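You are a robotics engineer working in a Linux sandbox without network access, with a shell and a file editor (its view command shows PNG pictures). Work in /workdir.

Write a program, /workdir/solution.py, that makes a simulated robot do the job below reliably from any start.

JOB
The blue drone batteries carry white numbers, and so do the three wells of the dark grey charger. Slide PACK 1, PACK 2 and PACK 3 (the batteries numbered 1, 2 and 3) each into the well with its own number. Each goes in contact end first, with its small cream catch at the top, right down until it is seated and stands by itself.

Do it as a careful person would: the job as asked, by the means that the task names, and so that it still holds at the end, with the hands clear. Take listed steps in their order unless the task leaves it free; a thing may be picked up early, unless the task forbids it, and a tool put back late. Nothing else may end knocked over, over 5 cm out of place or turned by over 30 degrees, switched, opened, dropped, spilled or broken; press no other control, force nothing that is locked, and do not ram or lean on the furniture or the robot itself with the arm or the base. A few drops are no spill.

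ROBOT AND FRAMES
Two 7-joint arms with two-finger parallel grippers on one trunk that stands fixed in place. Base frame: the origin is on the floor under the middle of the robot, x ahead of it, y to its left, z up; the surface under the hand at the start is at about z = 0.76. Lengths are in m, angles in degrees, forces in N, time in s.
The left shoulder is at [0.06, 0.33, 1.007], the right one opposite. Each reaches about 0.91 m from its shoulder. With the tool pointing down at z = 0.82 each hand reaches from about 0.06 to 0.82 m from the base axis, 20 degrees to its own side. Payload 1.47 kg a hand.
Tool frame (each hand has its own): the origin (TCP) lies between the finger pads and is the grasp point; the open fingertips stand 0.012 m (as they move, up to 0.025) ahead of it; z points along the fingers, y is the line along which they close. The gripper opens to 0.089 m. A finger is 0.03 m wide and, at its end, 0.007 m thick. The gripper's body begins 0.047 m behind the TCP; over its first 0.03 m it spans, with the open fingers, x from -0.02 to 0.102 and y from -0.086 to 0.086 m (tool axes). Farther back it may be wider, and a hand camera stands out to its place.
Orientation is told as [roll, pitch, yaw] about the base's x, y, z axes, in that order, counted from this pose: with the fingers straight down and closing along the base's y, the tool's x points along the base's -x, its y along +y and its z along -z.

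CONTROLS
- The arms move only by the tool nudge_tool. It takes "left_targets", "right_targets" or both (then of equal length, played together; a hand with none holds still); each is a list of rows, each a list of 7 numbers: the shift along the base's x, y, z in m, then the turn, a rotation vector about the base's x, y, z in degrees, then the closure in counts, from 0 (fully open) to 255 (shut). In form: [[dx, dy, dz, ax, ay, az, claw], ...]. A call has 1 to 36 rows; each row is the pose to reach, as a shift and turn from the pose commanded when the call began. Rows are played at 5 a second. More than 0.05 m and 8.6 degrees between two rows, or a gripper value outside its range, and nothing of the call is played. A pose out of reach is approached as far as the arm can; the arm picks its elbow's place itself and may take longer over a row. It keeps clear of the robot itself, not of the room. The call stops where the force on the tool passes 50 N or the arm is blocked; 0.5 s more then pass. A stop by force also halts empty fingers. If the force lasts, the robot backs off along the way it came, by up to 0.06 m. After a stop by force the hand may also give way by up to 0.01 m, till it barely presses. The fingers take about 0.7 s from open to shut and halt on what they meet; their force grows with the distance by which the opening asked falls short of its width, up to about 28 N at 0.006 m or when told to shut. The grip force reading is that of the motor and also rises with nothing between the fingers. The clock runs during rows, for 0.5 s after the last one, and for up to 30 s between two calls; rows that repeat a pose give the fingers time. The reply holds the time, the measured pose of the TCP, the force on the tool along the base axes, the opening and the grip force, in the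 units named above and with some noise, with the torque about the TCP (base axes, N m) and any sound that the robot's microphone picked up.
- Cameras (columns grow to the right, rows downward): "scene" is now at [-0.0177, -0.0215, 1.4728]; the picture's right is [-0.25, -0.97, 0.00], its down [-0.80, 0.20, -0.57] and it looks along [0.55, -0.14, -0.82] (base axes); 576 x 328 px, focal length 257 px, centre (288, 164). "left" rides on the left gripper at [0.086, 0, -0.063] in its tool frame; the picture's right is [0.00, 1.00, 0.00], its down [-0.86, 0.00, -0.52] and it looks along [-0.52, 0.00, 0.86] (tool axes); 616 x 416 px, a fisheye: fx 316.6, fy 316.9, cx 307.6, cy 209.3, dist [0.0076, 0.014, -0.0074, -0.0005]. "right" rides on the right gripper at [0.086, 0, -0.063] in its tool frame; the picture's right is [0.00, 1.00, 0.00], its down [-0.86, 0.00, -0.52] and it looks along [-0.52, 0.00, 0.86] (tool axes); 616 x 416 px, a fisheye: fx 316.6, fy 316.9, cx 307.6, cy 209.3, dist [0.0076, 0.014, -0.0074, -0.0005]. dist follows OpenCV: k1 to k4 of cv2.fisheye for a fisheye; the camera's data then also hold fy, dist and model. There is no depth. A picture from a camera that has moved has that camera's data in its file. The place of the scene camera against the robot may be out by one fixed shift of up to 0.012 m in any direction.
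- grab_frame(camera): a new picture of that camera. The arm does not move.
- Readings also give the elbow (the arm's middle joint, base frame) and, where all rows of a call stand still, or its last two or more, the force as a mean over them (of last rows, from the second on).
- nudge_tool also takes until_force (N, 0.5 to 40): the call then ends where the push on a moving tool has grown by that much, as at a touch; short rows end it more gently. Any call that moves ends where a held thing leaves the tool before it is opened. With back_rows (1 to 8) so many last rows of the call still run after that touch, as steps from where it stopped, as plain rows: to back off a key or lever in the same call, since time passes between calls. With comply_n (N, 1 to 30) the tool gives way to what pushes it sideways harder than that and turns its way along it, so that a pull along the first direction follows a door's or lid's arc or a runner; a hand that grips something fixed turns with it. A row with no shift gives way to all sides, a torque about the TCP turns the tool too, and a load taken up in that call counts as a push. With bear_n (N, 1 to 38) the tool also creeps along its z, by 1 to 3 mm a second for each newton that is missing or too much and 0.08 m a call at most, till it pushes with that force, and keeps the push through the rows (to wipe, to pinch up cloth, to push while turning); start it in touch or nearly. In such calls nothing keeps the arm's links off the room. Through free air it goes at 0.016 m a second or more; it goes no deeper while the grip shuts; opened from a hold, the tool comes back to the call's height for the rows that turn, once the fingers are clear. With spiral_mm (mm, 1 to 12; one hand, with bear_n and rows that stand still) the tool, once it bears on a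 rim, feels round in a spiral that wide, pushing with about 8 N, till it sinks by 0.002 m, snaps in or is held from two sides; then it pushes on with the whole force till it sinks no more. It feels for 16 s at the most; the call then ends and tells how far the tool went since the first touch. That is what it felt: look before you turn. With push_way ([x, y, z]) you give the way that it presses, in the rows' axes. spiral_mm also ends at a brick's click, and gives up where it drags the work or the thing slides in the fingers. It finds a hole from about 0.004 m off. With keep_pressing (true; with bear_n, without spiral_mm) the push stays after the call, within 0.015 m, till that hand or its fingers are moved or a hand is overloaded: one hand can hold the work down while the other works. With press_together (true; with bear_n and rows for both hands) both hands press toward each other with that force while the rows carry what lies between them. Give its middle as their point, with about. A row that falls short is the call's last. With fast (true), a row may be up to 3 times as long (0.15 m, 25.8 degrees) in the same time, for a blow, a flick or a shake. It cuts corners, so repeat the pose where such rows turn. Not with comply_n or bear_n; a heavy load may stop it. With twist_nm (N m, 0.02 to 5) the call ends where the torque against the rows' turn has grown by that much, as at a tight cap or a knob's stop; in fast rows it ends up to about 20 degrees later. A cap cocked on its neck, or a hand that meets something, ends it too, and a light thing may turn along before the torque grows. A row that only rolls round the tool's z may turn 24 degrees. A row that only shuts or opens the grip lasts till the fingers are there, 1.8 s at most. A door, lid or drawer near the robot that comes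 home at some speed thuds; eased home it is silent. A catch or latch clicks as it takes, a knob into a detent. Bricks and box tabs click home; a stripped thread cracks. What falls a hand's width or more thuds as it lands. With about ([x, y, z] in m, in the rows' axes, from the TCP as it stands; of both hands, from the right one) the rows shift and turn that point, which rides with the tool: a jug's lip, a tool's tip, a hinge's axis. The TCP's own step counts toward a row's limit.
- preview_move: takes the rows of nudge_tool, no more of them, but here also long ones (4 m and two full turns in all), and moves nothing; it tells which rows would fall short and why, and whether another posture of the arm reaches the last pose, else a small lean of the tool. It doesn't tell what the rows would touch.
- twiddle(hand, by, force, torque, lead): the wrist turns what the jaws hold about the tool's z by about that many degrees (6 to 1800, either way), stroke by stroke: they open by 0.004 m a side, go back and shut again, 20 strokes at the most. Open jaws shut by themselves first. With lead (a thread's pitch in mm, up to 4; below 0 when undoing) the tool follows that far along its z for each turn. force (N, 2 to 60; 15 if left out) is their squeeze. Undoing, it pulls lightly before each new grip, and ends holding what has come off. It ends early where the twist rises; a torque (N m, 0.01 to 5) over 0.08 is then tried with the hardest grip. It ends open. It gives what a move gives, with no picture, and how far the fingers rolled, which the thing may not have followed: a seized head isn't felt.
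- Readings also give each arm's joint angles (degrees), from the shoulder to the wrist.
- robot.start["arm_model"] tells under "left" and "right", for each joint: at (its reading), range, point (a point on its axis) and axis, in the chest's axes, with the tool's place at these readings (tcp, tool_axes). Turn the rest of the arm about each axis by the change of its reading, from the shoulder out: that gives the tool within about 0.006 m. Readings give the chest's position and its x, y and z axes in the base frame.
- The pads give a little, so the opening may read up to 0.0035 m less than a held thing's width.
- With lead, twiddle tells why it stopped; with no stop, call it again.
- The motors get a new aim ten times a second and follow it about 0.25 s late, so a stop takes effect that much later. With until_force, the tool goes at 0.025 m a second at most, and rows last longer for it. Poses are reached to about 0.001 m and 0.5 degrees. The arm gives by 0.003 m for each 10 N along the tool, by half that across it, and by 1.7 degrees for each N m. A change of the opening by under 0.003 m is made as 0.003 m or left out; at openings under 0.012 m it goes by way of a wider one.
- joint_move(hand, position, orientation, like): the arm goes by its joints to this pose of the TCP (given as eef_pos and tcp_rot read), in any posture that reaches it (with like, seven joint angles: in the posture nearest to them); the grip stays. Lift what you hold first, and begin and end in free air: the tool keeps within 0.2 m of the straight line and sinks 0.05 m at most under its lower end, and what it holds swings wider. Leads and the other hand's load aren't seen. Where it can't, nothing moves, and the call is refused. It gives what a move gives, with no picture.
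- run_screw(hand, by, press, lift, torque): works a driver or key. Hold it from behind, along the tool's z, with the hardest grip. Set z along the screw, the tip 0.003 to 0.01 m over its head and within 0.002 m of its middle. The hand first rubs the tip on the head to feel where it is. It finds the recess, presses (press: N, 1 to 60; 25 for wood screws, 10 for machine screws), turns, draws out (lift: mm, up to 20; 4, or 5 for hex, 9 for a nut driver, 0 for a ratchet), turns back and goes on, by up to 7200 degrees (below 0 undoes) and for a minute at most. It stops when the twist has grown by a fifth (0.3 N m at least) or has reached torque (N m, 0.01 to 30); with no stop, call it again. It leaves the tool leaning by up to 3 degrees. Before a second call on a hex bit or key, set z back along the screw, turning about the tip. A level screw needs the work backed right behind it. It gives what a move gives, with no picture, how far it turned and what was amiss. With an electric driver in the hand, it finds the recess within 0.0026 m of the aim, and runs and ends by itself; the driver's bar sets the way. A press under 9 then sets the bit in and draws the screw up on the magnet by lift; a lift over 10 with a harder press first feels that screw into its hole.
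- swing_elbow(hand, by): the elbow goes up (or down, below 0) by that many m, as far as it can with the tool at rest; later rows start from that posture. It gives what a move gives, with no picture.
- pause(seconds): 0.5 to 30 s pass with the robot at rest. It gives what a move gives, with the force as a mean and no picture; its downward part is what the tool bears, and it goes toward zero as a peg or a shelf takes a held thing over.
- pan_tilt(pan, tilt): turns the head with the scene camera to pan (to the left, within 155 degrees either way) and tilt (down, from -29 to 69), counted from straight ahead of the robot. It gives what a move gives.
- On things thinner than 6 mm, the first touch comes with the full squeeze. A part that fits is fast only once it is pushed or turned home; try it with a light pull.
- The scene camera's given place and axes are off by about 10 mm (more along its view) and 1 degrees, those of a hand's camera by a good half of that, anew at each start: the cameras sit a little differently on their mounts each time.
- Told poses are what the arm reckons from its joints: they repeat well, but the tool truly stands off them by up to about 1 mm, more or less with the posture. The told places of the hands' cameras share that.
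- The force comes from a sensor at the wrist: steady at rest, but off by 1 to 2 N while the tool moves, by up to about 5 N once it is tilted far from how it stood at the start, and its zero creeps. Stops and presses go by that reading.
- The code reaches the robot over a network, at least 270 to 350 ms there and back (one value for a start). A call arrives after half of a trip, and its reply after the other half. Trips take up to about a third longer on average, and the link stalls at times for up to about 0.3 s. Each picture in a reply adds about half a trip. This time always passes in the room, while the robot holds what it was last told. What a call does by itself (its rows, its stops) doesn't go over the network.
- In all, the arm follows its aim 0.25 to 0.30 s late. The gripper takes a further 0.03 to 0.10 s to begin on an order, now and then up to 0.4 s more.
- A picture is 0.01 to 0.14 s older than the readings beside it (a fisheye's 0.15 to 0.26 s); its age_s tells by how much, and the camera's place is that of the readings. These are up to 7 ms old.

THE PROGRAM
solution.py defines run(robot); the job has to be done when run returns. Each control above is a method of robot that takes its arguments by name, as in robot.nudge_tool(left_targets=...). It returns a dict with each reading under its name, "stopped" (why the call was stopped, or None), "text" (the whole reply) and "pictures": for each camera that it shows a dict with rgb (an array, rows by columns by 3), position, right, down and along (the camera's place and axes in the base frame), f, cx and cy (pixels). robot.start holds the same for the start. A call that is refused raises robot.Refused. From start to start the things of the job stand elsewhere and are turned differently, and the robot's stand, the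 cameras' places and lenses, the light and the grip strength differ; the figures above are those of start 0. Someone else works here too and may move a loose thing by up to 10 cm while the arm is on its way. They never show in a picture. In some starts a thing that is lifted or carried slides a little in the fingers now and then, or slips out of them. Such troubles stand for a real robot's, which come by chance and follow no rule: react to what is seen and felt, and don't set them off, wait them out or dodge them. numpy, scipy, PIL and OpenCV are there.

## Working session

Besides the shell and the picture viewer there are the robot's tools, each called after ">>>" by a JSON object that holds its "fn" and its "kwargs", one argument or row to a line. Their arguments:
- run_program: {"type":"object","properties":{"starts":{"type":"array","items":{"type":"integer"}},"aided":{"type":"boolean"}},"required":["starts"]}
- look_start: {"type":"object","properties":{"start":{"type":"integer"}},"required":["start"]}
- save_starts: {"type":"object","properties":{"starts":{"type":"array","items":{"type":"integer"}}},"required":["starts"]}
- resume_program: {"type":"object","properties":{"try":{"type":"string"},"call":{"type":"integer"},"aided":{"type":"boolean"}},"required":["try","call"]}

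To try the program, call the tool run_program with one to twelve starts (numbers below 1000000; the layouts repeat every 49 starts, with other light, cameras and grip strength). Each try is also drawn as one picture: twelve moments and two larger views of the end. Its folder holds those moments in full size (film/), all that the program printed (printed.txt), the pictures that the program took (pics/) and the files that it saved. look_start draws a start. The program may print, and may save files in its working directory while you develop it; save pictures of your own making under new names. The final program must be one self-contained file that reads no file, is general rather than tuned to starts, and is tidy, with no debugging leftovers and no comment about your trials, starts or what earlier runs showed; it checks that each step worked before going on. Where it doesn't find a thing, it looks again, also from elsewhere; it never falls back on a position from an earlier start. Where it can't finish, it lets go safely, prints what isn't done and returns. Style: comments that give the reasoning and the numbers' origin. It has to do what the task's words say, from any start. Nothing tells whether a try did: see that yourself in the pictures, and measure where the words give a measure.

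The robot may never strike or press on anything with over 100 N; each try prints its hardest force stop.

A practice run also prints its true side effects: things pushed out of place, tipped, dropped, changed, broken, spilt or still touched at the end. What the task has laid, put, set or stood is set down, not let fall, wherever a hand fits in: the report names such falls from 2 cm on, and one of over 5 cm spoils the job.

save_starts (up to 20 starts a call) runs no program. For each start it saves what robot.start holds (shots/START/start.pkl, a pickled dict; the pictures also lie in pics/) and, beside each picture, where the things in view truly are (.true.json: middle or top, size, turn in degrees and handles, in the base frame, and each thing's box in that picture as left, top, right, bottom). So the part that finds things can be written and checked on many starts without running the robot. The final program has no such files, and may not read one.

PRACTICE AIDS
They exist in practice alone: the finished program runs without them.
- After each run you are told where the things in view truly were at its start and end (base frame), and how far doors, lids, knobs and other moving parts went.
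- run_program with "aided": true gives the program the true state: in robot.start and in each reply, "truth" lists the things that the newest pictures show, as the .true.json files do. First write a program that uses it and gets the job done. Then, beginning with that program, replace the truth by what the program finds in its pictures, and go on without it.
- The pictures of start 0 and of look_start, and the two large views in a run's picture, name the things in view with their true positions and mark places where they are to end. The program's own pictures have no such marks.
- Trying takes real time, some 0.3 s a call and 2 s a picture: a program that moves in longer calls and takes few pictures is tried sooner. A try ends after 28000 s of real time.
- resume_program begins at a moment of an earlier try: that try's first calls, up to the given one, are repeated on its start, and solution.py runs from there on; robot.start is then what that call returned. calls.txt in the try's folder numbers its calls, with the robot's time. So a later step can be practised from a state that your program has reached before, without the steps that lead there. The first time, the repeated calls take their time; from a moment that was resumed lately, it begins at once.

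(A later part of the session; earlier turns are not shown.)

```bash
cd /workdir; cat parts/p9_job*
```

```text
# ---------------------------------------------------------------- the job

NUMBERS = (1, 2, 3)
PASSING, RELAYING = 1.5, 6  # what a hand-over and a stop on the table add to a plan's cost
CLOSE = (0.18, 0.23, 0.29)  # camera heights from which a digit spans 10 px or more
STATION_SHIFTS = np.array([(0, 0, 0), (0.06, 0.07, -0.02), (-0.04, -0.07, 0.02), (0.1, -0.05, 0), (0, 0.12, -0.04)])
# A well leaves 0.0012 m of play each way. Front to back is tried first: the camera judges it least well.
PROBES = np.array([(0, 0), (0, 1), (0, -1), (0, 2), (0, -2), (1, 0), (-1, 0), (0, 3), (0, -3)]) * 0.0016


class Job(Rig):
    def __init__(self, robot):
        super().__init__(robot)
        self.packs, self.charger, self.wells, self.seated = [], None, None, set()
        self.fallen = {}  # batteries that may lie any way up, with the place to look first
        self.bumps = []  # tool poses on the way to which a finger met something
        self.surveys, self.stale = 0, True  # stale: the table has to be surveyed before the next pick

    # ------------------------------------------------------------ finding things

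    def filled(self):
        return [self.wells[number] for number in self.seated]

    def rolls(self):
        return range(4) if self.fallen else (0,)

    def take_stock(self):
        """Survey the table, each time from other stations, and note what lies on it."""
        if self.surveys == len(STATION_SHIFTS):
            raise Setback("the table has been searched from all stations")
        views = self.survey(STATION_SHIFTS[self.surveys])
        if not self.surveys:
            cameras = calibrate(views)
            for arm in self.arms:
                arm.mount, arm.error = cameras[arm.hand]
        self.surveys += 1
        self.chart(views)
        self.packs = find_packs(views, self.rolls())
        charger = find_charger(views, self.filled(), self.charger)
        if charger is None:
            raise Setback("the charger is not to be seen")
        self.charger, self.stale = level(charger), False

    def check_charger(self, arms):
        """Measure the charger from close by, and read its wells if that has not been done."""
        for heights in (CLOSE, CLOSE[1:], (0.35,)):
            views, _ = self.inspect(self.charger @ pose(-0.02 * Y), heights, arms)
            found = find_charger(views, self.filled(), self.charger) if views else None
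            if found is not None:
                self.charger = level(found)
                self.wells = self.wells or read_wells(views, found)
                if self.wells:
                    return views
        self.stale = True
        raise Setback("the charger or its numbers cannot be made out")

    def find(self, number):
        """Look closely at the likeliest batteries until this one is seen. Returns it and the
        relief round it."""
        for _ in range(10):
            self.deduce(number)
            spots = [p for p in self.packs if p.number in (number, None) and len(p.eyes) < len(CLOSE)]
            if not spots:
                break
            spot = max(spots, key=lambda p: (p.number == number, -len(p.eyes), p.score + p.digits[number] + 3 * p.lead(number)))
            # Each new look is from elsewhere and higher up, which also shows a battery that has been moved.
            views, depths = self.inspect(ground_under(spot.T)[0] @ pose(2 * PACK * Z), CLOSE[len(spot.eyes):],
                                         self.arms, spot.eyes)
            if not views:
                self.packs.remove(spot)
                continue
            spot.eyes.append(views[0].T[:3, 3])
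            packs = [self.enter(pack) for pack in find_packs(views, self.rolls())]
            for pack in packs:
                if pack.number == number and distance(pack.T, spot.T) < 0.04:
                    return pack, Relief(self.space, views, depths, *ground_under(pack.T))
        self.stale = True
        raise Setback(f"battery {number} is not where it was looked for")

    def enter(self, pack):
        """Put a battery seen from close by on the list, in place of what was known of it."""
        same = [p for p in self.packs if distance(p.T, pack.T) < 0.02]
        best = max(pack.digits, key=pack.digits.get)
        if pack.digits[best] > 0.82 and pack.lead(best) > 0.09:
            pack.number = best
        elif self.fallen and pack.T[2, 2] < 0.5:
            pack.number = list(self.fallen)[-1]  # only one that has fallen can have turned over
        else:
            pack.number = next((p.number for p in same if p.number), None)
        if same and pack.number is None:
            pack.eyes = same[0].eyes
        self.packs = [p for p in self.packs if p not in same and (p.number is None or p.number != pack.number)] + [pack]
        return pack

    def deduce(self, number):
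        """A battery whose digit stays hidden has the number that none of the others has."""
        hidden = [p for p in self.packs if p.number is None and len(p.eyes) > 1 and p.score > 0.65]
        if len(hidden) == 1 and set(STROKES) - self.seated - {p.number for p in self.packs} == {number}:
            hidden[0].number, hidden[0].eyes = number, []

    def find_dropped(self, number):
        """See whether a battery that left the hand stands in its well; else note where to look."""
        where, self.fallen[number] = self.fallen[number], None
        if norm(where[:2] - self.charger[:2, 3]) < 0.15:
            views = self.check_charger(self.arms)
            if stands_in(views, self.charger @ seat(self.wells[number]), number):
                return self.note_seated(number)
        self.packs.append(Pack(pose([*where[:2], TABLE + PACK[2]]), number=number))

    # ------------------------------------------------------------ planning

    def insertions(self, arm, grip, number):
        """Postures over a well from which the arm can insert with this grip."""
        T = self.charger @ seat(self.wells[number]) @ grip
        poses = [raised(T, WELL_DEPTH + HOVER), raised(T, WELL_DEPTH), T]
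        return [(cost + awkwardness(grip), q) for cost, q in self.reach(arm, poses)] if fit_to_insert(grip) else []

    def takings(self, arm, number):
        """The grips in which the arm could take a battery over and insert it, best first, as
        (cost, grip, posture over the well)."""
        found = [(cost, grip, q) for grip in END_GRIPS for cost, q in self.insertions(arm, grip, number)[:1]]
        return sorted(found, key=lambda entry: entry[0])

    def approaches(self, arm, tool):
        """Postures from which the arm can come down into a grip. The map fattens things by about
        a cell and the way down is felt for, so at need the hand may graze what the map shows."""
        return self.reach(arm, [raised(tool, APPROACH), tool], squeeze=0.008)

    def plan_pick(self, T, grips, number, takings):
        """The cheapest way to pick up a battery at T and bring it home, or None."""
        best, reaches, finishes = None, {}, {}
        for price, kind, grip, opening in grips:
            if best and price > best.cost:
                break
            tool = T @ grip
            price += 4 * sum(distance(tool, b) < 0.01 and norm(offset(tool, b)[1]) < rad(20) for b in self.bumps)
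            for arm in self.arms:
                if (arm, kind) not in finishes:
                    direct = [cost for cost, _ in self.insertions(arm, grip, number)[:1]]
                    passed = (PASSING + cost for cost, taken, _ in takings[self.other(arm)] if fit_to_pass(grip, taken))
                    finishes[arm, kind] = min(direct + [next(passed, RELAYING), RELAYING]) if arm.stretch(tool) < 0.73 else np.inf
                finish = finishes[arm, kind]
                if price + finish < (best.cost if best else np.inf):
                    if (arm, kind) not in reaches:
                        reaches[arm, kind] = self.approaches(arm, tool)
                    for cost, _ in reaches[arm, kind][:1]:
                        if not best or price + finish + cost < best.cost:
                            best = SimpleNamespace(cost=price + finish + cost, arm=arm, grip=grip, opening=opening, finish=finish)
        return best

    def plan_stop(self, arm, number, for_good):
        """Where on the table to set a held battery down; unless for good, where it can best be
        taken up again. Returns its pose there and the postures above it, or None."""
        takings = {a: [] if for_good else self.takings(a, number) for a in self.arms}
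        spots = self.space.centres[::Space.SHAPE[2]] * [1, 1, 0]
        spots = self.random.choice(spots[self.space.bare(spots) > 0.03], 20000)
        places = pose(spots, turn(2, self.random.uniform(0, 2 * np.pi, len(spots)))) @ resting(arm.grip)
        # Battery and fingers take up 0.032 m round its long axis; the next grip needs more.
        room = self.space.bare(place(places, grid([-0.024, 0, 0.024], [0], [0]))).min(1)
        tools = places @ arm.grip
        good = (room > 0.032) & (arm.stretch(tools) < 0.7) & (self.space.gap(carry(tools, BODY)).min(1) > 0.008)
        prices = 2 * norm(spots - arm.T[:3, 3], axis=1) + 50 * np.maximum(0, 0.07 - room) + 10 * np.maximum(0, arm.stretch(tools) - 0.62)
        helpers = [a for a in self.arms if takings[self.other(a)]]
        if helpers:  # such an arm can pass the battery on, if it reaches it with the tool upright
            prices += 30 * np.maximum(0, np.min([norm((spots - a.shoulder)[:, :2], axis=1) for a in helpers], 0) - 0.64)
        found = []
        for k in np.flatnonzero(good)[np.argsort((prices + self.random.uniform(0, 2, len(spots)))[good])][:300]:
            options = self.reach(arm, [raised(tools[k], APPROACH), tools[k]])
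            if options:
                plan = None if for_good else self.plan_pick(places[k], open_grips(places[k]), number, takings)
                onward = plan.cost if plan and plan.finish < RELAYING else 20
                found.append((prices[k] + options[0][0] + onward, places[k], options, for_good or onward < 20))
                if sum(entry[3] for entry in found) >= 12 or len(found) >= 80:
                    break
        return min(found, key=lambda entry: entry[0])[1:3] if found else None

    def plan_meeting(self, giver, taken, onward):
        """A place in the air where both hands can hold the battery: low, over bare table and
        near its way to the well. onward: the posture that the taker goes on to, if it is known.
        Returns the cost and the postures of giver and taker, or None."""
        taker, count = self.other(giver), 30000
        places = pose(self.random.uniform([0.3, -0.45, TABLE + 0.07], [0.85, 0.45, TABLE + 0.28], (count, 3)),
                      Rotation.from_quat(self.random.normal(size=(count, 4))).as_matrix())
        for arm, grip in ((giver, giver.grip), (taker, taken)):
            tools = places @ grip
            places = places[(arm.stretch(tools) < 0.66) & (arm.stretch(tools) > 0.25) & (tools[:, 2, 2] < 0.2)
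                            & (tools[:, 1, 2] * arm.side < 0.4)]
        for grip in (giver.grip, backed(giver.grip, APPROACH), taken, backed(taken, APPROACH)):
            places = places[self.space.gap(carry(places @ grip, hand_spheres(0.05))).min(1) > MARGIN]
        at = places[:, :3, 3]
        prices = (10 * (at[:, 2] - TABLE) + 25 * np.maximum(0, 0.08 - self.space.bare(at))
                  + norm(at - giver.T[:3, 3], axis=1) + norm(at - self.charger[:3, 3], axis=1))
        found = []
        for k in np.argsort(prices)[:400]:
            if len(found) > 12:
                break
            give, take = places[k] @ giver.grip, places[k] @ taken
            giving = self.reach(giver, [give, backed(give, APPROACH)], near=giver.q)
            taking = self.reach(taker, [backed(take, APPROACH), take], near=onward) if giving else []
            for (a, p), (b, q) in itertools.product(giving[:9:3], taking[:9:3]):
                one, two = giver.spheres(p, BODY), taker.spheres(taker.follow(q[None], take)[0][0], BODY)
                if min(apart(one[:len(LINKS)], two), apart(one, two[:len(LINKS)])) > 0.035:
                    found.append((prices[k] + a + b, p, q))
                    break
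        return min(found, key=lambda entry: entry[0], default=None)

    # ------------------------------------------------------------ handling

    def pick(self, number):
        pack, relief = self.find(number)
        plan = self.plan_pick(pack.T, table_grips(pack.T, relief), number, {arm: self.takings(arm, number) for arm in self.arms})
        if plan is None:
            raise Setback(f"no hand can get at battery {number}")
        arm, tool = plan.arm, pack.T @ plan.grip
        self.work_at(arm, self.approaches(arm, tool))
        self.set_opening(arm, plan.opening)
        # Someone may have moved it meanwhile; this picture also takes out the arm's own error.
        view = self.look(arm)
        T = fit_lying([view], pack.T, 10)[0]
        if pack_contrast(view, T[None], number)[0] < 0.3 or distance(T, pack.T) > 0.006 or norm(offset(T, pack.T)[1]) > rad(5):
            raise Setback(f"battery {number} no longer lies as it did")
        tool = arm.T @ inv(view.tool) @ T @ plan.grip
        if not (self.slide(arm, raised(tool, 0.03), 0.004, until_force=5) and self.slide(arm, tool, 0.002, until_force=4)):
            self.slide(arm, raised(arm.T, 0.0015))  # off whatever a finger has landed on
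        grip = inv(T) @ raised(T @ plan.grip, arm.T[2, 3] - tool[2, 3])
        view = self.look(arm)
        seen = fit_edges(pack_sights(view.tool @ inv(grip), view, number), view.tool @ inv(grip), [0.0015] * 3 + [rad(1)] * 3, 6)[0]
        if pack_contrast(view, seen[None], number)[0] > 0.2:  # it lies between the fingers, in their shade
            if contact(grip, closing_axis(grip)) < LEAST_CONTACT or not self.grasp(arm, grip):
                self.set_opening(arm, plan.opening)
        if arm.grip is None:
            self.bumps.append(pack.T @ plan.grip)
            self.slide(arm, raised(arm.T, APPROACH), 0.01)
            raise Setback(f"the fingers did not get round battery {number}")
        self.packs.remove(pack)
        self.fallen.pop(number, None)
        self.space.stamp(T, PACK + 0.008, False)
        if relief.way_out.any():
            self.slide(arm, pose(ground_under(pack.T)[0][:3, :3] @ relief.way_out + 0.002 * Z) @ arm.T, 0.004, until_force=6)
        self.slide(arm, raised(arm.T, APPROACH), 0.01)

    def measure_grip(self, arm, number):
        """See how the battery sits in the fingers now. Returns the view and the grip as seen;
        the grip on record changes only for a slide, so that small errors do not add up."""
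        view = self.look(arm)
        held, slid = fit_held(view, view.tool @ inv(arm.grip), arm.grip, number)
        seen = arm.grip if held is None else inv(held) @ view.tool
        if slid:
            arm.grip = seen
        return view, seen

    def hand_over(self, giver, number, takings):
        """Pass the battery to the other hand in one of these ways. Returns False if none fits."""
        taker = self.other(giver)
        for _, taken, onward in [way for way in takings if fit_to_pass(giver.grip, way[1])][:4]:
            if plan := self.plan_meeting(giver, taken, onward):
                break
        else:
            return False
        _, giving, taking = plan
        planned = giver.grip
        self.work_at(giver, [(0, giving)])
        self.measure_grip(giver, number)
        if not fit_to_pass(giver.grip, taken):
            raise Setback("the battery has slid too far for the other hand's grip")
        self.slide(giver, giver.T @ inv(planned) @ giver.grip)
        self.set_opening(taker, span(taken) + 2 * TAKER_PLAY)
        self.go(taker, [(0, taking)])
        held = giver.T @ inv(giver.grip)
        for back in (0.03, 0):  # the nearer the camera, the better it measures
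            view = self.look(taker)
            seen, _ = fit_held(view, held, giver.grip, number, (-0.003, 0, 0.003))
            held = held if seen is None else seen
            if not self.slide(taker, backed(taker.T @ inv(view.tool) @ held @ taken, back), 0.004, until_force=5):
                break
        else:
            if self.grasp(taker, taken):
                self.release(giver, 0.005)
                self.slide(giver, backed(giver.T, APPROACH))
                return True
        self.set_opening(taker, span(taken) + 2 * TAKER_PLAY)
        self.slide(taker, backed(taker.T, APPROACH))
        raise Setback("the second hand did not get hold of the battery")

    def lay_down(self, arm, number, for_good=False):
        """Set the battery down on bare table; unless for good, where it can best be taken again."""
        # On its end it would stand too unsteadily; the other hand can lay it flat, or pass it back.
        if resting(arm.grip)[2, 0] > 0.5 and self.hand_over(arm, number, [(0, grip, None) for grip in FLAT_GRIPS]):
            return
        plan = self.plan_stop(arm, number, for_good)
        if plan is None:
            raise Setback("no room to set the battery down")
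        T, options = plan
        self.work_at(arm, options)
        tool = T @ (arm.grip if askew(arm.grip) else self.measure_grip(arm, number)[1])
        self.slide(arm, raised(tool, 0.012), 0.01)
        self.slide(arm, raised(tool, -0.004), 0.0015, until_force=3)
        self.release(arm, 0.005)
        self.slide(arm, raised(arm.T, APPROACH))
        self.space.stamp(T, PACK, True)
        self.packs.append(Pack(T, number=number))
        if T[2, 2] < 0.5:
            self.fallen[number] = None

    def line_up(self, arm, number):
        """Bring the battery's lower end just over its well. Returns the tool's pose for the
        seated battery, or None if the battery has slid so far that the arm must come anew.
        One picture shows both battery and charger, so the camera's and the arm's errors drop out."""
        charger = self.charger
        for doubt in (0.006, 0.0015, 0.0015, 0.0015, 0.0015):  # from low down few edges show, and a wide search strays
            view, grip = self.measure_grip(arm, number)
            clear = view.without([corners(view.tool @ inv(grip))])
            found, share = fit_charger([clear], self.charger, self.filled(), doubt, self.wells)
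            if share > 0.5:
                charger, self.charger = found, level(found)
            # Seated batteries may hide the wells; then they show that the charger has stayed.
            elif not any(stands_in([clear], charger @ seat(self.wells[n]), n) for n in self.seated):
                self.withdraw(arm)
                self.check_charger([arm])
                raise Setback("the charger no longer stands as it did")
            home = arm.T @ inv(view.tool) @ charger @ seat(self.wells[number]) @ grip
            if not fit_to_insert(grip, 0.002) or norm(offset(arm.T, home)[1]) > rad(10):
                break
            end = inv(grip) @ pose(-PACK * X)
            miss = norm((home @ end - arm.T @ end)[:2, 3])
            height = (arm.T @ end - home @ end)[2, 3] - WELL_DEPTH
            if miss < 0.001 and height < LOW_HOVER + 0.002:
                return home
            if not self.slide(arm, raised(home, WELL_DEPTH + (max(height, LOW_HOVER) if miss > 0.006 else LOW_HOVER)), 0.01):
                break
        else:
            return home  # the last millimetre can be felt for
        arm.grip = grip
        return None

    def withdraw(self, arm):
        lowest = corners(arm.T @ inv(arm.grip))[:, 2].min()
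        self.slide(arm, raised(arm.T, max(0, RIM + HOVER - lowest)), 0.01)

    def lower(self, arm, home):
        """Feel for the well's mouth, then slide the battery down until the floor stops it.
        Returns whether it got there. Slow rows keep the force low, as a stop comes 0.3 s late."""
        for shift in PROBES:
            T = pose(self.charger[:3, :2] @ shift) @ home
            if not self.slide(arm, raised(T, WELL_DEPTH + 0.003)):
                return False
            self.slide(arm, raised(T, WELL_DEPTH - 0.007), 0.0012, until_force=4)
            if arm.T[2, 3] - home[2, 3] < WELL_DEPTH - 0.0045:
                break
            self.slide(arm, raised(T, WELL_DEPTH + 0.003))
        else:
            return False
        for force in (5, 12):  # harder only if it rubs on the way
            self.slide(arm, raised(T, -0.005), 0.002, until_force=force)
            if arm.T[2, 3] - home[2, 3] < 0.003:
                return True
        return False

    def insert(self, arm, number, options):
        self.work_at(arm, options)
        home = self.line_up(arm, number)
        if home is None or not self.lower(arm, home):
            self.withdraw(arm)
            raise Setback(f"battery {number} has swung in the fingers, or does not go into its well")
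        self.release(arm)
        self.slide(arm, raised(arm.T, APPROACH), 0.01)
        if not stands_in([self.look(arm)], self.charger @ seat(self.wells[number]), number):
            self.slide(arm, raised(arm.T, WELL_DEPTH))
            raise Dropped(arm)
        self.note_seated(number)

    def note_seated(self, number):
        self.seated.add(number)
        self.fallen.pop(number, None)
        self.space.stamp(self.charger @ seat(self.wells[number]), PACK, True)

    # ------------------------------------------------------------ the course of the job

    def advance(self, number):
        """Do the next thing that brings this battery nearer to its well."""
        arm = self.holder()
        if arm is None:
            if self.stale:
                self.take_stock()
            if self.wells is None:
                self.check_charger(self.arms)
            if self.fallen.get(number) is not None:
                self.find_dropped(number)
            if number not in self.seated:
                self.pick(number)
        elif self.stale:
            self.lay_down(arm, number, for_good=True)
        elif options := self.insertions(arm, arm.grip, number):
            self.insert(arm, number, options)
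        elif not self.hand_over(arm, number, self.takings(self.other(arm), number)):
            self.lay_down(arm, number)

    def attempt(self, number, action):
        """Run one step for a battery. Returns whether it worked; if not, notes what follows."""
        try:
            action()
            return True
        except (Setback, self.robot.Refused) as setback:
            print(f"battery {number}: {setback}")
            if isinstance(setback, Dropped):
                self.fallen[number] = setback.arm.T[:3, 3]
            elif isinstance(setback, Blocked) and not self.holder():
                self.stale = True
            return False

    def let_go(self, number):
        """Put down what a hand still holds: on bare table or, failing that, on what is below."""
        for _ in range(4):
            if self.holder():
                self.attempt(number, lambda: self.lay_down(self.holder(), number, for_good=True))
        if arm := self.holder():
            grip, arm.grip, self.stale = arm.grip, None, True
            self.slide(arm, raised(arm.T, TABLE - corners(arm.T @ inv(grip))[:, 2].min()), 0.004, until_force=3)
            self.release(arm, 0.005)
            self.slide(arm, raised(arm.T, APPROACH))

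    def deliver(self, number):
        setbacks = 0
        try:
            for _ in range(16):
                if number not in self.seated and setbacks < 6:
                    setbacks += not self.attempt(number, lambda: self.advance(number))
        finally:
            self.let_go(number)

    def work(self):
        for arm in self.arms:  # over everything on the table, before any of it has been seen
            self.slide(arm, raised(arm.T, max(0, TABLE + 0.38 - arm.T[2, 3])), 0.03)
        for number in NUMBERS * 2:  # one that could not be got at may be free once the others are in
            self.deliver(number)
        for arm in self.arms:
            self.park(arm)


def run(robot):
    job = Job(robot)
    try:
        job.work()
    except Setback as setback:
        print(f"stopped: {setback}")
    missing = [number for number in NUMBERS if number not in job.seated]
    print(f"not done: batteries {missing} are not in their wells" if missing else "all three batteries are seated")
```

```bash
cd /workdir; cat parts/p6_arm* parts/p7_rig*
```

```text
# ---------------------------------------------------------------- arms

# Links and joint ranges as robot.start["arm_model"] gives them; the two arms mirror each other.
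UPPER, FORE, WRIST = np.array([(0.0525, 0, 0.293), (-0.0775, 0, 0.3425), (-0.076, 0, 0.2468)])
CHAIN = [(2, 0 * Z), (1, 0 * Z), (2, 0 * Z), (1, UPPER), (2, FORE), (1, 0 * Z), (2, WRIST)]  # axis, link before it
LOW, HIGH = rad([[-175, -116, -175, -3, -175, -95, -175], [175, 118, 175, 181, 175, 178, 175]])
LEVER = np.array([0.7, 0.7, 0.5, 0.5, 0.3, 0.3, 0.15])  # how far a radian of each joint swings the hand
DOWN = np.diag([-1.0, 1, -1])  # the tool's axes at roll, pitch and yaw of zero
# Spheres that cover the left arm: joint, centre in that joint's frame, radius.
LINKS = np.array([
    (1, 0, 0, 0, .075), (2, 0, 0, .093, .06), (2, 0, 0, .183, .06), (2, .0525, 0, .293, .06),
    (2, .0525, .06, .293, .055), (3, 0, .105, 0, .055), (3, -.04, .105, .045, .05),
    (3, -.0775, .1, .085, .05), (3, -.0775, .05, .09, .05), (3, -.0775, 0, .09, .05),
    (3, -.0775, 0, .16, .045), (3, -.0775, 0, .22, .045), (4, 0, .035, -.11, .045),
    (4, 0, .06, -.055, .04), (4, 0, .055, 0, .048), (4, 0, 0, 0, .05),
    (5, -.076, 0, 0, .05), (5, -.076, 0, .06, .045)])
UPPER_ARM, FOREARM, FROM_WRIST = slice(0, 4), slice(9, 14), slice(14, None)
# The gripper's body in the tool frame: palm, housing, flange and its knobs, box, camera, stalk.
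BODY = np.array([
    (0, -.033, -.069, .022), (0, 0, -.069, .022), (0, .033, -.069, .022), (0, -.02, -.11, .037),
    (0, .02, -.11, .037), (0, 0, -.15, .04), (0, -.04, -.165, .02), (0, .04, -.165, .02),
    (-.036, 0, -.1, .025), (.087, 0, -.074, .024), (.085, 0, -.095, .02), (.055, 0, -.113, .018)])
# The arms' pedestals and the head's mast.
TRUNK = np.r_[grid([0.06], [-0.33, 0.33], [0.8, 0.9], [0.07]), grid([-0.06], [0], np.arange(0.8, 1.55, 0.1), [0.09])]
WIDEST = 0.089  # the gripper's opening
CEILING = 1.45  # no part goes above the head camera, where nothing has been looked at


def hand_spheres(opening, fine=False):
    """Spheres that cover the gripper; fine ones follow the fingers to about a millimetre."""
    half, tip = opening / 2, fingertip(opening)
    finger = [[(0, half + 0.016, tip - 0.046, 0.014), (0, half + 0.026, tip - 0.061, 0.016),
               (0, half / 2 + 0.042, tip - 0.085, 0.018)]]
    if fine:
        finger += [grid(np.linspace(-0.0115, 0.0115, 5), [half + 0.0036], [tip - 0.0035], [0.0037]),
                   grid(np.linspace(-0.0105, 0.0105, 4), [half + 0.0045], [tip - 0.011], [0.0047]),
                   grid([-0.009, 0, 0.009], [half + 0.006], [tip - 0.022, tip - 0.033], [0.0062])]
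    else:
        finger += [grid([0], [half + 0.004], [tip - 0.008, tip - 0.027], [0.016])]
    finger = np.concatenate(finger)
    return np.r_[BODY, finger, finger * [1, -1, 1, 1]]


def carry(T, spheres):
    centres = place(T, spheres[:, :3])
    return np.concatenate([centres, np.broadcast_to(spheres[:, 3:], centres.shape[:-1] + (1,))], -1)


def apart(a, b):
    """The least gap between two sets of spheres (or between each pair of a stack of sets)."""
    squares = ((a[..., :3] ** 2).sum(-1)[..., :, None] + (b[..., :3] ** 2).sum(-1)[..., None, :]
               - 2 * a[..., :3] @ np.swapaxes(b[..., :3], -1, -2))
    return (np.sqrt(abs(squares)) - a[..., :, None, 3] - b[..., None, :, 3]).min((-1, -2))


def loaded_hand(grip):
    """Spheres of a hand and its battery. A grip is the tool's pose in the battery's frame."""
    return np.r_[hand_spheres(span(grip)), carry(inv(grip), grid([-0.024, 0, 0.024], [0], [0], [0.02]))]


def closing_axis(grip):
    return abs(grip[:3, 1]).argmax()


def span(grip):
    """The battery's size between the pads."""
    return 2 * PACK[closing_axis(grip)]


def strain(q):
    """What makes a posture bad for exact straight moves: joints within 20 degrees of their
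    ends, an elbow that is nearly straight (at 23 degrees) or a wrist that is."""
    near = np.maximum(0, rad(20) - np.minimum(q - LOW, HIGH - q)).sum(-1)
    return 4 * near + 4 * np.maximum(0, rad(55) - q[..., 3]) + 2 * np.maximum(0, rad(15) - abs(q[..., 5]))


def travel(a, b):
    return norm((a - b) * (LEVER + 0.2), axis=-1)


class Arm:
    def __init__(self, hand):
        self.hand, self.side = hand, 1 if hand == "left" else -1
        self.shoulder = np.array([0.06, 0.33 * self.side, 1.007])
        self.signs = np.array([-self.side if axis == 2 else 1 for axis, _ in CHAIN])
        self.mount, self.error = MOUNT, np.zeros(6)
        self.claw, self.grip, self.parking = 0, None, None

    def take_readings(self, reply):
        self.q, self.opening = rad(reply[self.hand + "_joint angles"]), reply[self.hand + "_width"]
        R = Rotation.from_euler("xyz", reply[self.hand + "_tcp_rot"], degrees=True).as_matrix() @ DOWN
        self.T = pose(reply[self.hand + "_eef_pos"], R)

    def frames(self, q):
        """The pose after each joint, for a posture or a stack of them; the last is the tool's."""
        T, result = pose(self.shoulder), []
        for k, (axis, link) in enumerate(CHAIN):
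            T = T @ pose(link, turn(axis, q[..., k] * self.signs[k] + np.pi * (k == 6)))
            result.append(T)
        return np.stack(result, -3)

    def tool(self, q):
        return self.frames(q)[..., 6, :, :]

    def shape(self):
        return hand_spheres(self.opening) if self.grip is None else loaded_hand(self.grip)

    def spheres(self, q, hand):
        frames = self.frames(q)
        local = np.c_[LINKS[:, 1:4] * [1, self.side, 1], np.ones(len(LINKS))]
        links = np.einsum("...kij,kj->...ki", frames[..., LINKS[:, 0].astype(int), :, :], local)
        links[..., 3] = LINKS[:, 4]
        return np.concatenate([links, carry(frames[..., 6, :, :], hand)], -2)

    def stretch(self, T):
        """Shoulder to the foot of the tool's axis; the arm cannot make it more than 0.72 m."""
        return norm(T[..., :3, 3] - WRIST[2] * T[..., :3, 2] - self.shoulder, axis=-1)

    def postures(self, T):
        """All postures that put the tool at T, with the last joint in steps of 6 degrees. That
        joint fixes the wrist's place, which gives the elbow, then the wrist, then the shoulder."""
        last = rad(np.arange(-168, 169, 6.0))
        R6 = T[:3, :3] @ turn(2, np.pi - last)
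        reach = T[:3, 3] - R6 @ WRIST - self.shoulder
        seen = np.einsum("nji,nj->ni", R6, reach)
        found = []
        with np.errstate(invalid="ignore", divide="ignore"):
            elbow = np.arccos(((reach ** 2).sum(1) - UPPER @ UPPER - FORE @ FORE) / (2 * norm(UPPER) * norm(FORE)))
            elbow += np.arctan2(UPPER[0], UPPER[2]) - np.arctan2(FORE[0], FORE[2])
            bent = turn(1, -elbow) @ UPPER + FORE
            twist = np.arcsin(-seen[:, 1] / bent[:, 0])
            for roll, way in itertools.product((twist, np.pi - twist), (1, -1)):
                pitch = np.arctan2(bent[:, 0] * np.cos(roll), bent[:, 2]) - np.arctan2(seen[:, 0], seen[:, 2])
                R = R6 @ turn(1, -pitch) @ turn(2, -roll) @ turn(1, -elbow)
                found.append(np.c_[np.arctan2(way * R[:, 1, 2], way * R[:, 0, 2]), way * np.arccos(R[:, 2, 2]),
                                   np.arctan2(way * R[:, 2, 1], -way * R[:, 2, 0]), elbow, roll, pitch, last])
            q = (np.concatenate(found) * self.signs + np.pi) % (2 * np.pi) - np.pi
        return q[((q > LOW + rad(5)) & (q < HIGH - rad(5))).all(1)]

    def follow(self, q, T):
        """The postures that a short straight move to T leads to from a stack q, and which of
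        them get there (damped least squares)."""
        first = q
        for _ in range(6):
            frames = self.frames(q)
            tool, spin = frames[:, 6], np.stack([frames[:, k, :3, axis] for k, (axis, _) in enumerate(CHAIN)], 1)
            J = np.concatenate([np.cross(spin, tool[:, None, :3, 3] - frames[:, :, :3, 3]), 0.3 * spin], 2)
            J = J * self.signs[:, None]
            miss = np.c_[T[..., :3, 3] - tool[:, :3, 3], 0.15 * np.cross(tool[:, :3, :3], T[..., :3, :3], axis=-2).sum(-1)]
            q = q + (J @ np.linalg.solve(J.swapaxes(1, 2) @ J + 1e-4 * np.eye(6), miss[..., None]))[..., 0]
        inside = ((q > LOW + rad(4)) & (q < HIGH - rad(4))).all(1)
        return q, inside & (norm(miss, axis=1) < 0.001) & (abs(q - first).max(1) < 0.8) & (q[:, 3] > rad(32))

    def own_gap(self, spheres):
        """How near the arm comes to itself and the trunk."""
        return np.minimum.reduce([apart(spheres[..., FROM_WRIST, :], spheres[..., UPPER_ARM, :]),
                                  apart(spheres[..., len(LINKS):, :], spheres[..., FOREARM, :]),
                                  apart(spheres[..., UPPER_ARM.stop:, :], TRUNK)])


# ---------------------------------------------------------------- moving

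MARGIN = 0.02  # kept from the map on free moves: its cells are 0.01 m, and its depths as coarse
ROOMY = LOW + rad([8, 8, 8, 38, 8, 8, 8]), HIGH - rad(8)  # joint ranges for routes; the elbow stays bent
ROOM = (-0.3, -0.7), (0.85, 0.7)  # routes stay over this patch of floor: the survey shows little beyond it


def camera_pose(eye, heading, tilt):
    """A camera that looks down, raised by tilt towards the heading at the top of its picture."""
    return pose(eye, turn(2, heading) @ turn(1, -tilt) @ axes(-Z, -Y))


def joint_line(a, b):
    """Postures from a to b, so close together that no part moves more than 0.025 m."""
    return np.linspace(a, b, 3 + int(abs(b - a) @ LEVER / 0.025))


class Router:
    """Finds postures from an arm's own to a goal between which its joints can turn freely."""

    def __init__(self, rig, arm, goal):
        other = rig.other(arm)
        self.rig, self.arm, self.random = rig, arm, rig.random
        self.shape, self.others = arm.shape(), other.spheres(other.q, other.shape())
        self.nodes, self.legs = np.array([arm.q, goal]), {}
        self.end_room, self.end_spheres = rig.room(arm, self.nodes, self.shape, self.others)
        ends = self.end_spheres[..., :2].reshape(-1, 2)
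        self.bounds = np.minimum(ROOM[0], ends.min(0) - 0.05), np.maximum(ROOM[1], ends.max(0) + 0.05)

    def free(self, q):
        """Which postures keep the margin. Where an end of the route is tight, that margin grows
        only with the way from there."""
        room, spheres = self.rig.room(self.arm, q, self.shape, self.others)
        away = norm(spheres[:, None, :, :3] - self.end_spheres[..., :3], axis=-1)
        inside = ((spheres[..., :2] > self.bounds[0]) & (spheres[..., :2] < self.bounds[1])).all(2)
        return (inside & (room >= np.minimum(MARGIN, (self.end_room - 0.004 + 0.15 * away).min(1)))).all(1)

    def cost(self, a, b):
        """What a leg costs. A battery is carried low and, where it can be, over bare table."""
        q, space, risk = joint_line(a, b), self.rig.space, 0
        if not self.free(q).all():
            return np.inf
        if self.arm.grip is not None:
            at = (self.arm.tool(q) @ inv(self.arm.grip))[:, :3, 3]
            risk = np.mean(5 * (at[:, 2] - TABLE) + 30 * np.maximum(0, 0.05 - space.bare(at))
                           + 10 * ~space.on_table[space.cells(at)[0][:2]])
        return travel(a, b) * (1 + risk) + 0.3

    def scatter(self, wildness):
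        """Add postures near the straight way, and some with the tool right above its ends."""
        arm, (first, last) = self.arm, self.nodes[:2]
        share = self.random.uniform(-0.2, 1.2, (50, 1)).clip(0, 1)
        spread = wildness * np.sqrt(np.sin(np.pi * share).clip(0))
        q = first + share * (last - first) + spread * self.random.normal(size=(50, 7)) * (1 - LEVER)
        ends = arm.tool(self.nodes[:2])[:, :3, 3]
        spot = ends[0] + share * (ends[1] - ends[0]) + 0.2 * spread * self.random.normal(size=(50, 3))
        spot[:, 2] += self.random.uniform(0, 0.15 + 0.3 * wildness, 50)
        q = arm.follow(q, pose(spot, arm.tool(q)[:, :3, :3]))[0]
        q = q[((q > ROOMY[0]) & (q < ROOMY[1])).all(1)]
        self.nodes = np.r_[self.nodes, q[self.free(q)]]

    def grow(self):
        """Grow a tree of free legs from each end until they meet (RRT-Connect), and keep only
        the branches that do."""
        def extend(tree, target, longest):
            branch = tree[travel(np.array([branch[-1] for branch in tree]), target).argmin()]
            share = min(1, longest / max(travel(branch[-1], target), 1e-6))
            q = joint_line(branch[-1], branch[-1] + share * (target - branch[-1]))
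            count = np.logical_and.accumulate(self.free(q)).sum()
            if count > 2:
                tree.append(branch + [q[-1] if count == len(q) else q[count - 2]])
            return count > 2, count == len(q)

        trees = [[self.nodes[0]]], [[self.nodes[1]]]
        for k in range(1500):
            one, other = trees[k % 2], trees[1 - k % 2]
            if extend(one, self.random.uniform(*ROOMY), 0.7)[0] and extend(other, one[-1][-1], np.inf)[1]:
                self.nodes = np.array([*self.nodes[:2], *one[-1][1:], *other[-1][1:-1]])
                self.legs = {}
                return

    def search(self, checks):
        """A lazy road map: only the legs of the cheapest way so far are checked."""
        costs = travel(self.nodes[:, None], self.nodes) * (1 if self.arm.grip is None else 2) + 0.3
        for _ in range(checks):
            for (i, j), cost in self.legs.items():
                costs[i, j] = costs[j, i] = cost
            lengths, before = dijkstra(costs, indices=1, return_predecessors=True)
            if np.isinf(lengths[0]):
                break
            path = [0]
            while path[-1] != 1:
                path.append(before[path[-1]])
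            fresh = [(i, j) for i, j in zip(path, path[1:]) if (i, j) not in self.legs]
            if not fresh:
                return self.nodes[path[1:]]
            self.legs.update({(i, j): self.cost(self.nodes[i], self.nodes[j]) for i, j in fresh})
        return None

    def near_route(self):
        for wildness in (0.1, 0.3, 0.7):
            self.scatter(wildness)
            if (path := self.search(60)) is not None:
                break
        return path

    def any_route(self):
        self.grow()
        return self.search(400)


class Rig:
    """The robot's calls, and moves that go round what the map holds."""

    def __init__(self, robot):
        self.robot, self.space = robot, Space()
        self.arms = Arm("left"), Arm("right")
        self.random = np.random.default_rng(0)
        self.note(robot.start)

    def other(self, arm):
        return self.arms[arm is self.arms[0]]

    def holder(self):
        return next((arm for arm in self.arms if arm.grip is not None), None)

    def note(self, reply):
        for arm in self.arms:
            arm.take_readings(reply)

    def call(self, control, **arguments):
        """Run a control and check that what was held still is. Returns whether it ran through."""
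        reply = control(**arguments)
        self.note(reply)
        if reply["stopped"] and self.holder():
            self.note(self.robot.pause(seconds=0.5))  # emptied fingers need this long to shut
        for arm in self.arms:
            if arm.grip is not None and arm.opening < span(arm.grip) - 0.008:
                arm.grip = None
                raise Dropped(arm)
        return not reply["stopped"]

    def slide(self, arm, T, stride=0.02, **options):
        """A straight move; its last row is repeated so that the arm is still for a picture."""
        shift, spin = offset(arm.T, T)
        count = int(np.clip(np.ceil(max(norm(shift) / stride, norm(spin) / rad(5))), 1, 35))
        rows = [[*map(float, np.r_[shift, deg(spin)] * k / count), arm.claw] for k in range(1, count + 1)]
        done = self.call(self.robot.nudge_tool, **{arm.hand + "_targets": rows + rows[-1:]}, **options)
        return done and distance(arm.T, T) < 0.005

    def set_opening(self, arm, opening):
        """The counts are those that the gripper's own width readings gave."""
        arm.claw = int(np.interp(opening, [0, 0.0188, 0.037, 0.0508, 0.068, 0.0888], [255, 200, 150, 110, 60, 0]))
        self.slide(arm, arm.T)

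    def grasp(self, arm, grip):
        """Shut the fingers. The pads give, so a battery reads up to 0.0035 m less than it is."""
        self.set_opening(arm, 0)
        if span(grip) - 0.0045 < arm.opening < max(span(grip), np.ptp(clasp(grip))) + 0.003:
            arm.grip = grip
        return arm.grip is not None

    def release(self, arm, play=0.0035):
        arm.grip = None
        self.set_opening(arm, arm.opening + 2 * play)

    def look(self, arm):
        picture = self.robot.grab_frame(camera=arm.hand)["pictures"][arm.hand]
        view = View(picture, arm.hand, arm.opening, arm.error)
        view.mask_fingers(arm.mount)
        view.robot = np.concatenate([a.spheres(a.q, a.shape()) for a in self.arms])
        return view

    def room(self, arm, q, shape, others):
        """For each sphere of the arm, its gap from the map, the robot and the ceiling."""
        spheres = arm.spheres(q, shape)
        # The spheres overstate the arm itself; the other arm may stand 0.01 m off its plan.
        robot = np.minimum(arm.own_gap(spheres) + 0.01, apart(spheres, others) - 0.01)
        top = CEILING - spheres[..., 2] - spheres[..., 3]
        return np.minimum(np.minimum(self.space.gap(spheres), top), robot[..., None]), spheres

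    def reach(self, arm, poses, shape=BODY, near=None, squeeze=0.0):
        """The postures at poses[0] from which straight moves lead through the other poses, with
        their costs, cheapest first. near: the posture that is to follow with a load, if any.
        squeeze: how much less room than usual will do, at a high cost. The other arm is taken
        to be parked."""
        first = there = arm.postures(poses[0]) if arm.stretch(poses[0]) < 0.73 else np.zeros((0, 7))
        cost, other = np.zeros(len(first)), self.other(arm)
        others = other.spheres(other.q if other.parking is None else other.parking, hand_spheres(WIDEST))
        for T in poses:
            if not len(first):
                break
            there, ok = arm.follow(there, T)
            room = self.room(arm, there, shape, others)[0][:, UPPER_ARM.stop - 1:]
            # Links need more room than the hand: the arm picks its elbow's place itself.
            room[:, :len(LINKS) - UPPER_ARM.stop + 1] -= 0.008
            room = room.min(1)
            cost = np.maximum(cost, strain(there) + 100 * np.maximum(0, MARGIN - room) + 700 * np.maximum(0, 0.003 - room))
            ok &= room > 0.003 - squeeze
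            first, there, cost = first[ok], there[ok], cost[ok]
        # Of equally good postures take those with the elbow up and near to the present one.
        cost += 0.3 * travel(first, arm.q) if near is None else travel(first, near)
        cost += 3 * np.maximum(0, 1.15 - arm.frames(first)[:, 3, 2, 3])
        return [(cost[k], first[k]) for k in np.argsort(cost)]

    def swing(self, arm, q, halvings=4):
        """Turn the joints to q. The robot refuses, or takes another posture, where the tool
        would bulge or sink much; half of such a move bulges a quarter as far."""
        T, way = arm.tool(q), arm.tool(np.linspace(arm.q, q, 11))[:, :3, 3]
        bulge = norm(way - np.linspace(way[0], way[-1], 11), axis=1).max()
        if not halvings or (bulge < 0.12 and way[:, 2].min() > way[[0, -1], 2].min() - 0.03):
            try:
                angles = Rotation.from_matrix(T[:3, :3] @ DOWN).as_euler("xyz", degrees=True)
                if not self.call(self.robot.joint_move, hand=arm.hand, position=T[:3, 3].tolist(),
                                 orientation=angles.tolist(), like=deg(q).tolist()):
                    raise Blocked(f"the {arm.hand} arm met something")
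                return
            except self.robot.Refused:
                if not halvings:
                    if not self.slide(arm, T):
                        raise Setback(f"the {arm.hand} arm does not get to its place") from None
                    return
        self.swing(arm, (arm.q + q) / 2, halvings - 1)
        self.swing(arm, q, halvings - 1)

    def route(self, arm, options):
        """A route to the first of some (cost, posture) that has one; tries only unlike ones."""
        routers = []
        for _, goal in options:
            if len(routers) < 3 and all(travel(goal, router.nodes[1]) > 0.5 for router in routers):
                routers.append(Router(self, arm, goal))
        paths = (find(router) for find in (Router.near_route, Router.any_route) for router in routers)
        return next((path for path in paths if path is not None), None)

    def go(self, arm, options):
        path = self.route(arm, options)
        if path is None and options and arm.T[2, 3] < TABLE + 0.3:
            # Stray matches in the map can shut the hand in; feel the way up out of them.
            self.slide(arm, raised(arm.T, 0.08), 0.004, until_force=4)
            path = self.route(arm, options)
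        if path is None:
            raise Setback(f"no free way for the {arm.hand} arm")
        for q in path:
            self.swing(arm, q)

    def park(self, arm):
        if arm.parking is not None and distance(arm.T, arm.tool(arm.parking)) > 0.02:
            self.go(arm, [(0, arm.parking)] + self.reach(arm, [arm.tool(arm.parking)], arm.shape()))

    def work_at(self, arm, options):
        """Clear the other arm away, then go."""
        self.park(self.other(arm))
        self.go(arm, options)

    def survey(self, shift):
        """Stereo pairs of the table from four stations an arm, moved by shift. From 0.5 m up a
        picture spans 0.7 m, and the fingers pass over things as tall as 0.3 m."""
        views = []
        for arm in self.arms:
            for x, y, tilt in ((0.36, 0.12, 5), (0.68, 0.12, 12), (0.68, 0.55, 12), (0.36, 0.55, 5)):
                eye = np.array([x, y * arm.side, TABLE + 0.5]) + shift
                T = camera_pose(eye, 0, rad(tilt)) @ inv(MOUNT)
                poses = [T, pose([0.04, 0.04 * arm.side, 0]) @ T]
                options = self.reach(arm, poses, arm.shape())
                if options:
                    self.work_at(arm, options)
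                    for T in poses:
                        self.slide(arm, T, 0.03)
                        views.append(self.look(arm))
            arm.parking = arm.q
        return views

    def chart(self, views):
        """Draw the map anew from a survey."""
        self.space = Space()
        # Flat things are lost in the depths' noise, but their outlines are harder than wood grain.
        self.space.plain = ndimage.maximum_filter(mosaic(views, roughness, TABLE, Space.CELL / 4)[0].T, 4)[::4, ::4] < 0.25
        for a, b in zip(views[::2], views[1::2]):
            self.space.add(Depth(a, b, 0.18), a.robot, 1.5)
        self.space.update()

    def inspect(self, T, heights, arms, eyes=()):
        """Three close pictures of what lies at T, from as steeply above as an arm can but 15
        degrees from earlier eyes, and their depths, which also go into the map. The longest
        baseline lies across T's x. Both lists are empty if no hand can look there."""
        shifts = pose(np.array([(-0.007, -0.018, 0), (0.014, 0, 0), (-0.007, 0.018, 0)]) @ T[:3, :3].T)
        choices = sorted((20 * (height - heights[0]) + 5 * slant, height, slant, heading) for height in heights
                         for slant in rad([0, 12, 24, 36]) for heading in rad(np.arange(0, 360, 30)))
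        best = None
        for (price, height, slant, heading), arm in itertools.product(choices, arms):
            eye = T[:3, 3] + height * (Z - np.tan(slant) * turn(2, heading) @ X)
            price += 10 * any(unit(eye - T[:3, 3]) @ unit(other - T[:3, 3]) > np.cos(rad(15)) for other in eyes)
            if best is None or price < best[0]:
                # Aimed short, so that the thing shows above the fingers and what they hold.
                poses = shifts @ camera_pose(eye, heading, slant - rad(10 if arm.grip is None else 20)) @ inv(arm.mount)
                options = self.reach(arm, poses, arm.shape())
                if options and (best is None or price + options[0][0] < best[0]):
                    best = price + options[0][0], arm, poses, options
        if best is None:
            return [], []
        _, arm, poses, options = best
        self.work_at(arm, options)
        if arm.grip is None and arm.claw:
            self.set_opening(arm, WIDEST)
        views = []
        for tool in poses:
            self.slide(arm, tool)
            view = self.look(arm)
            views.append(view if arm.grip is None else view.without([corners(view.tool @ inv(arm.grip))]))
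        depths = close_depths(views, self.space)
        for depth in depths:
            self.space.add(depth, views[0].robot, 1)
        self.space.update()
        return views, depths
```

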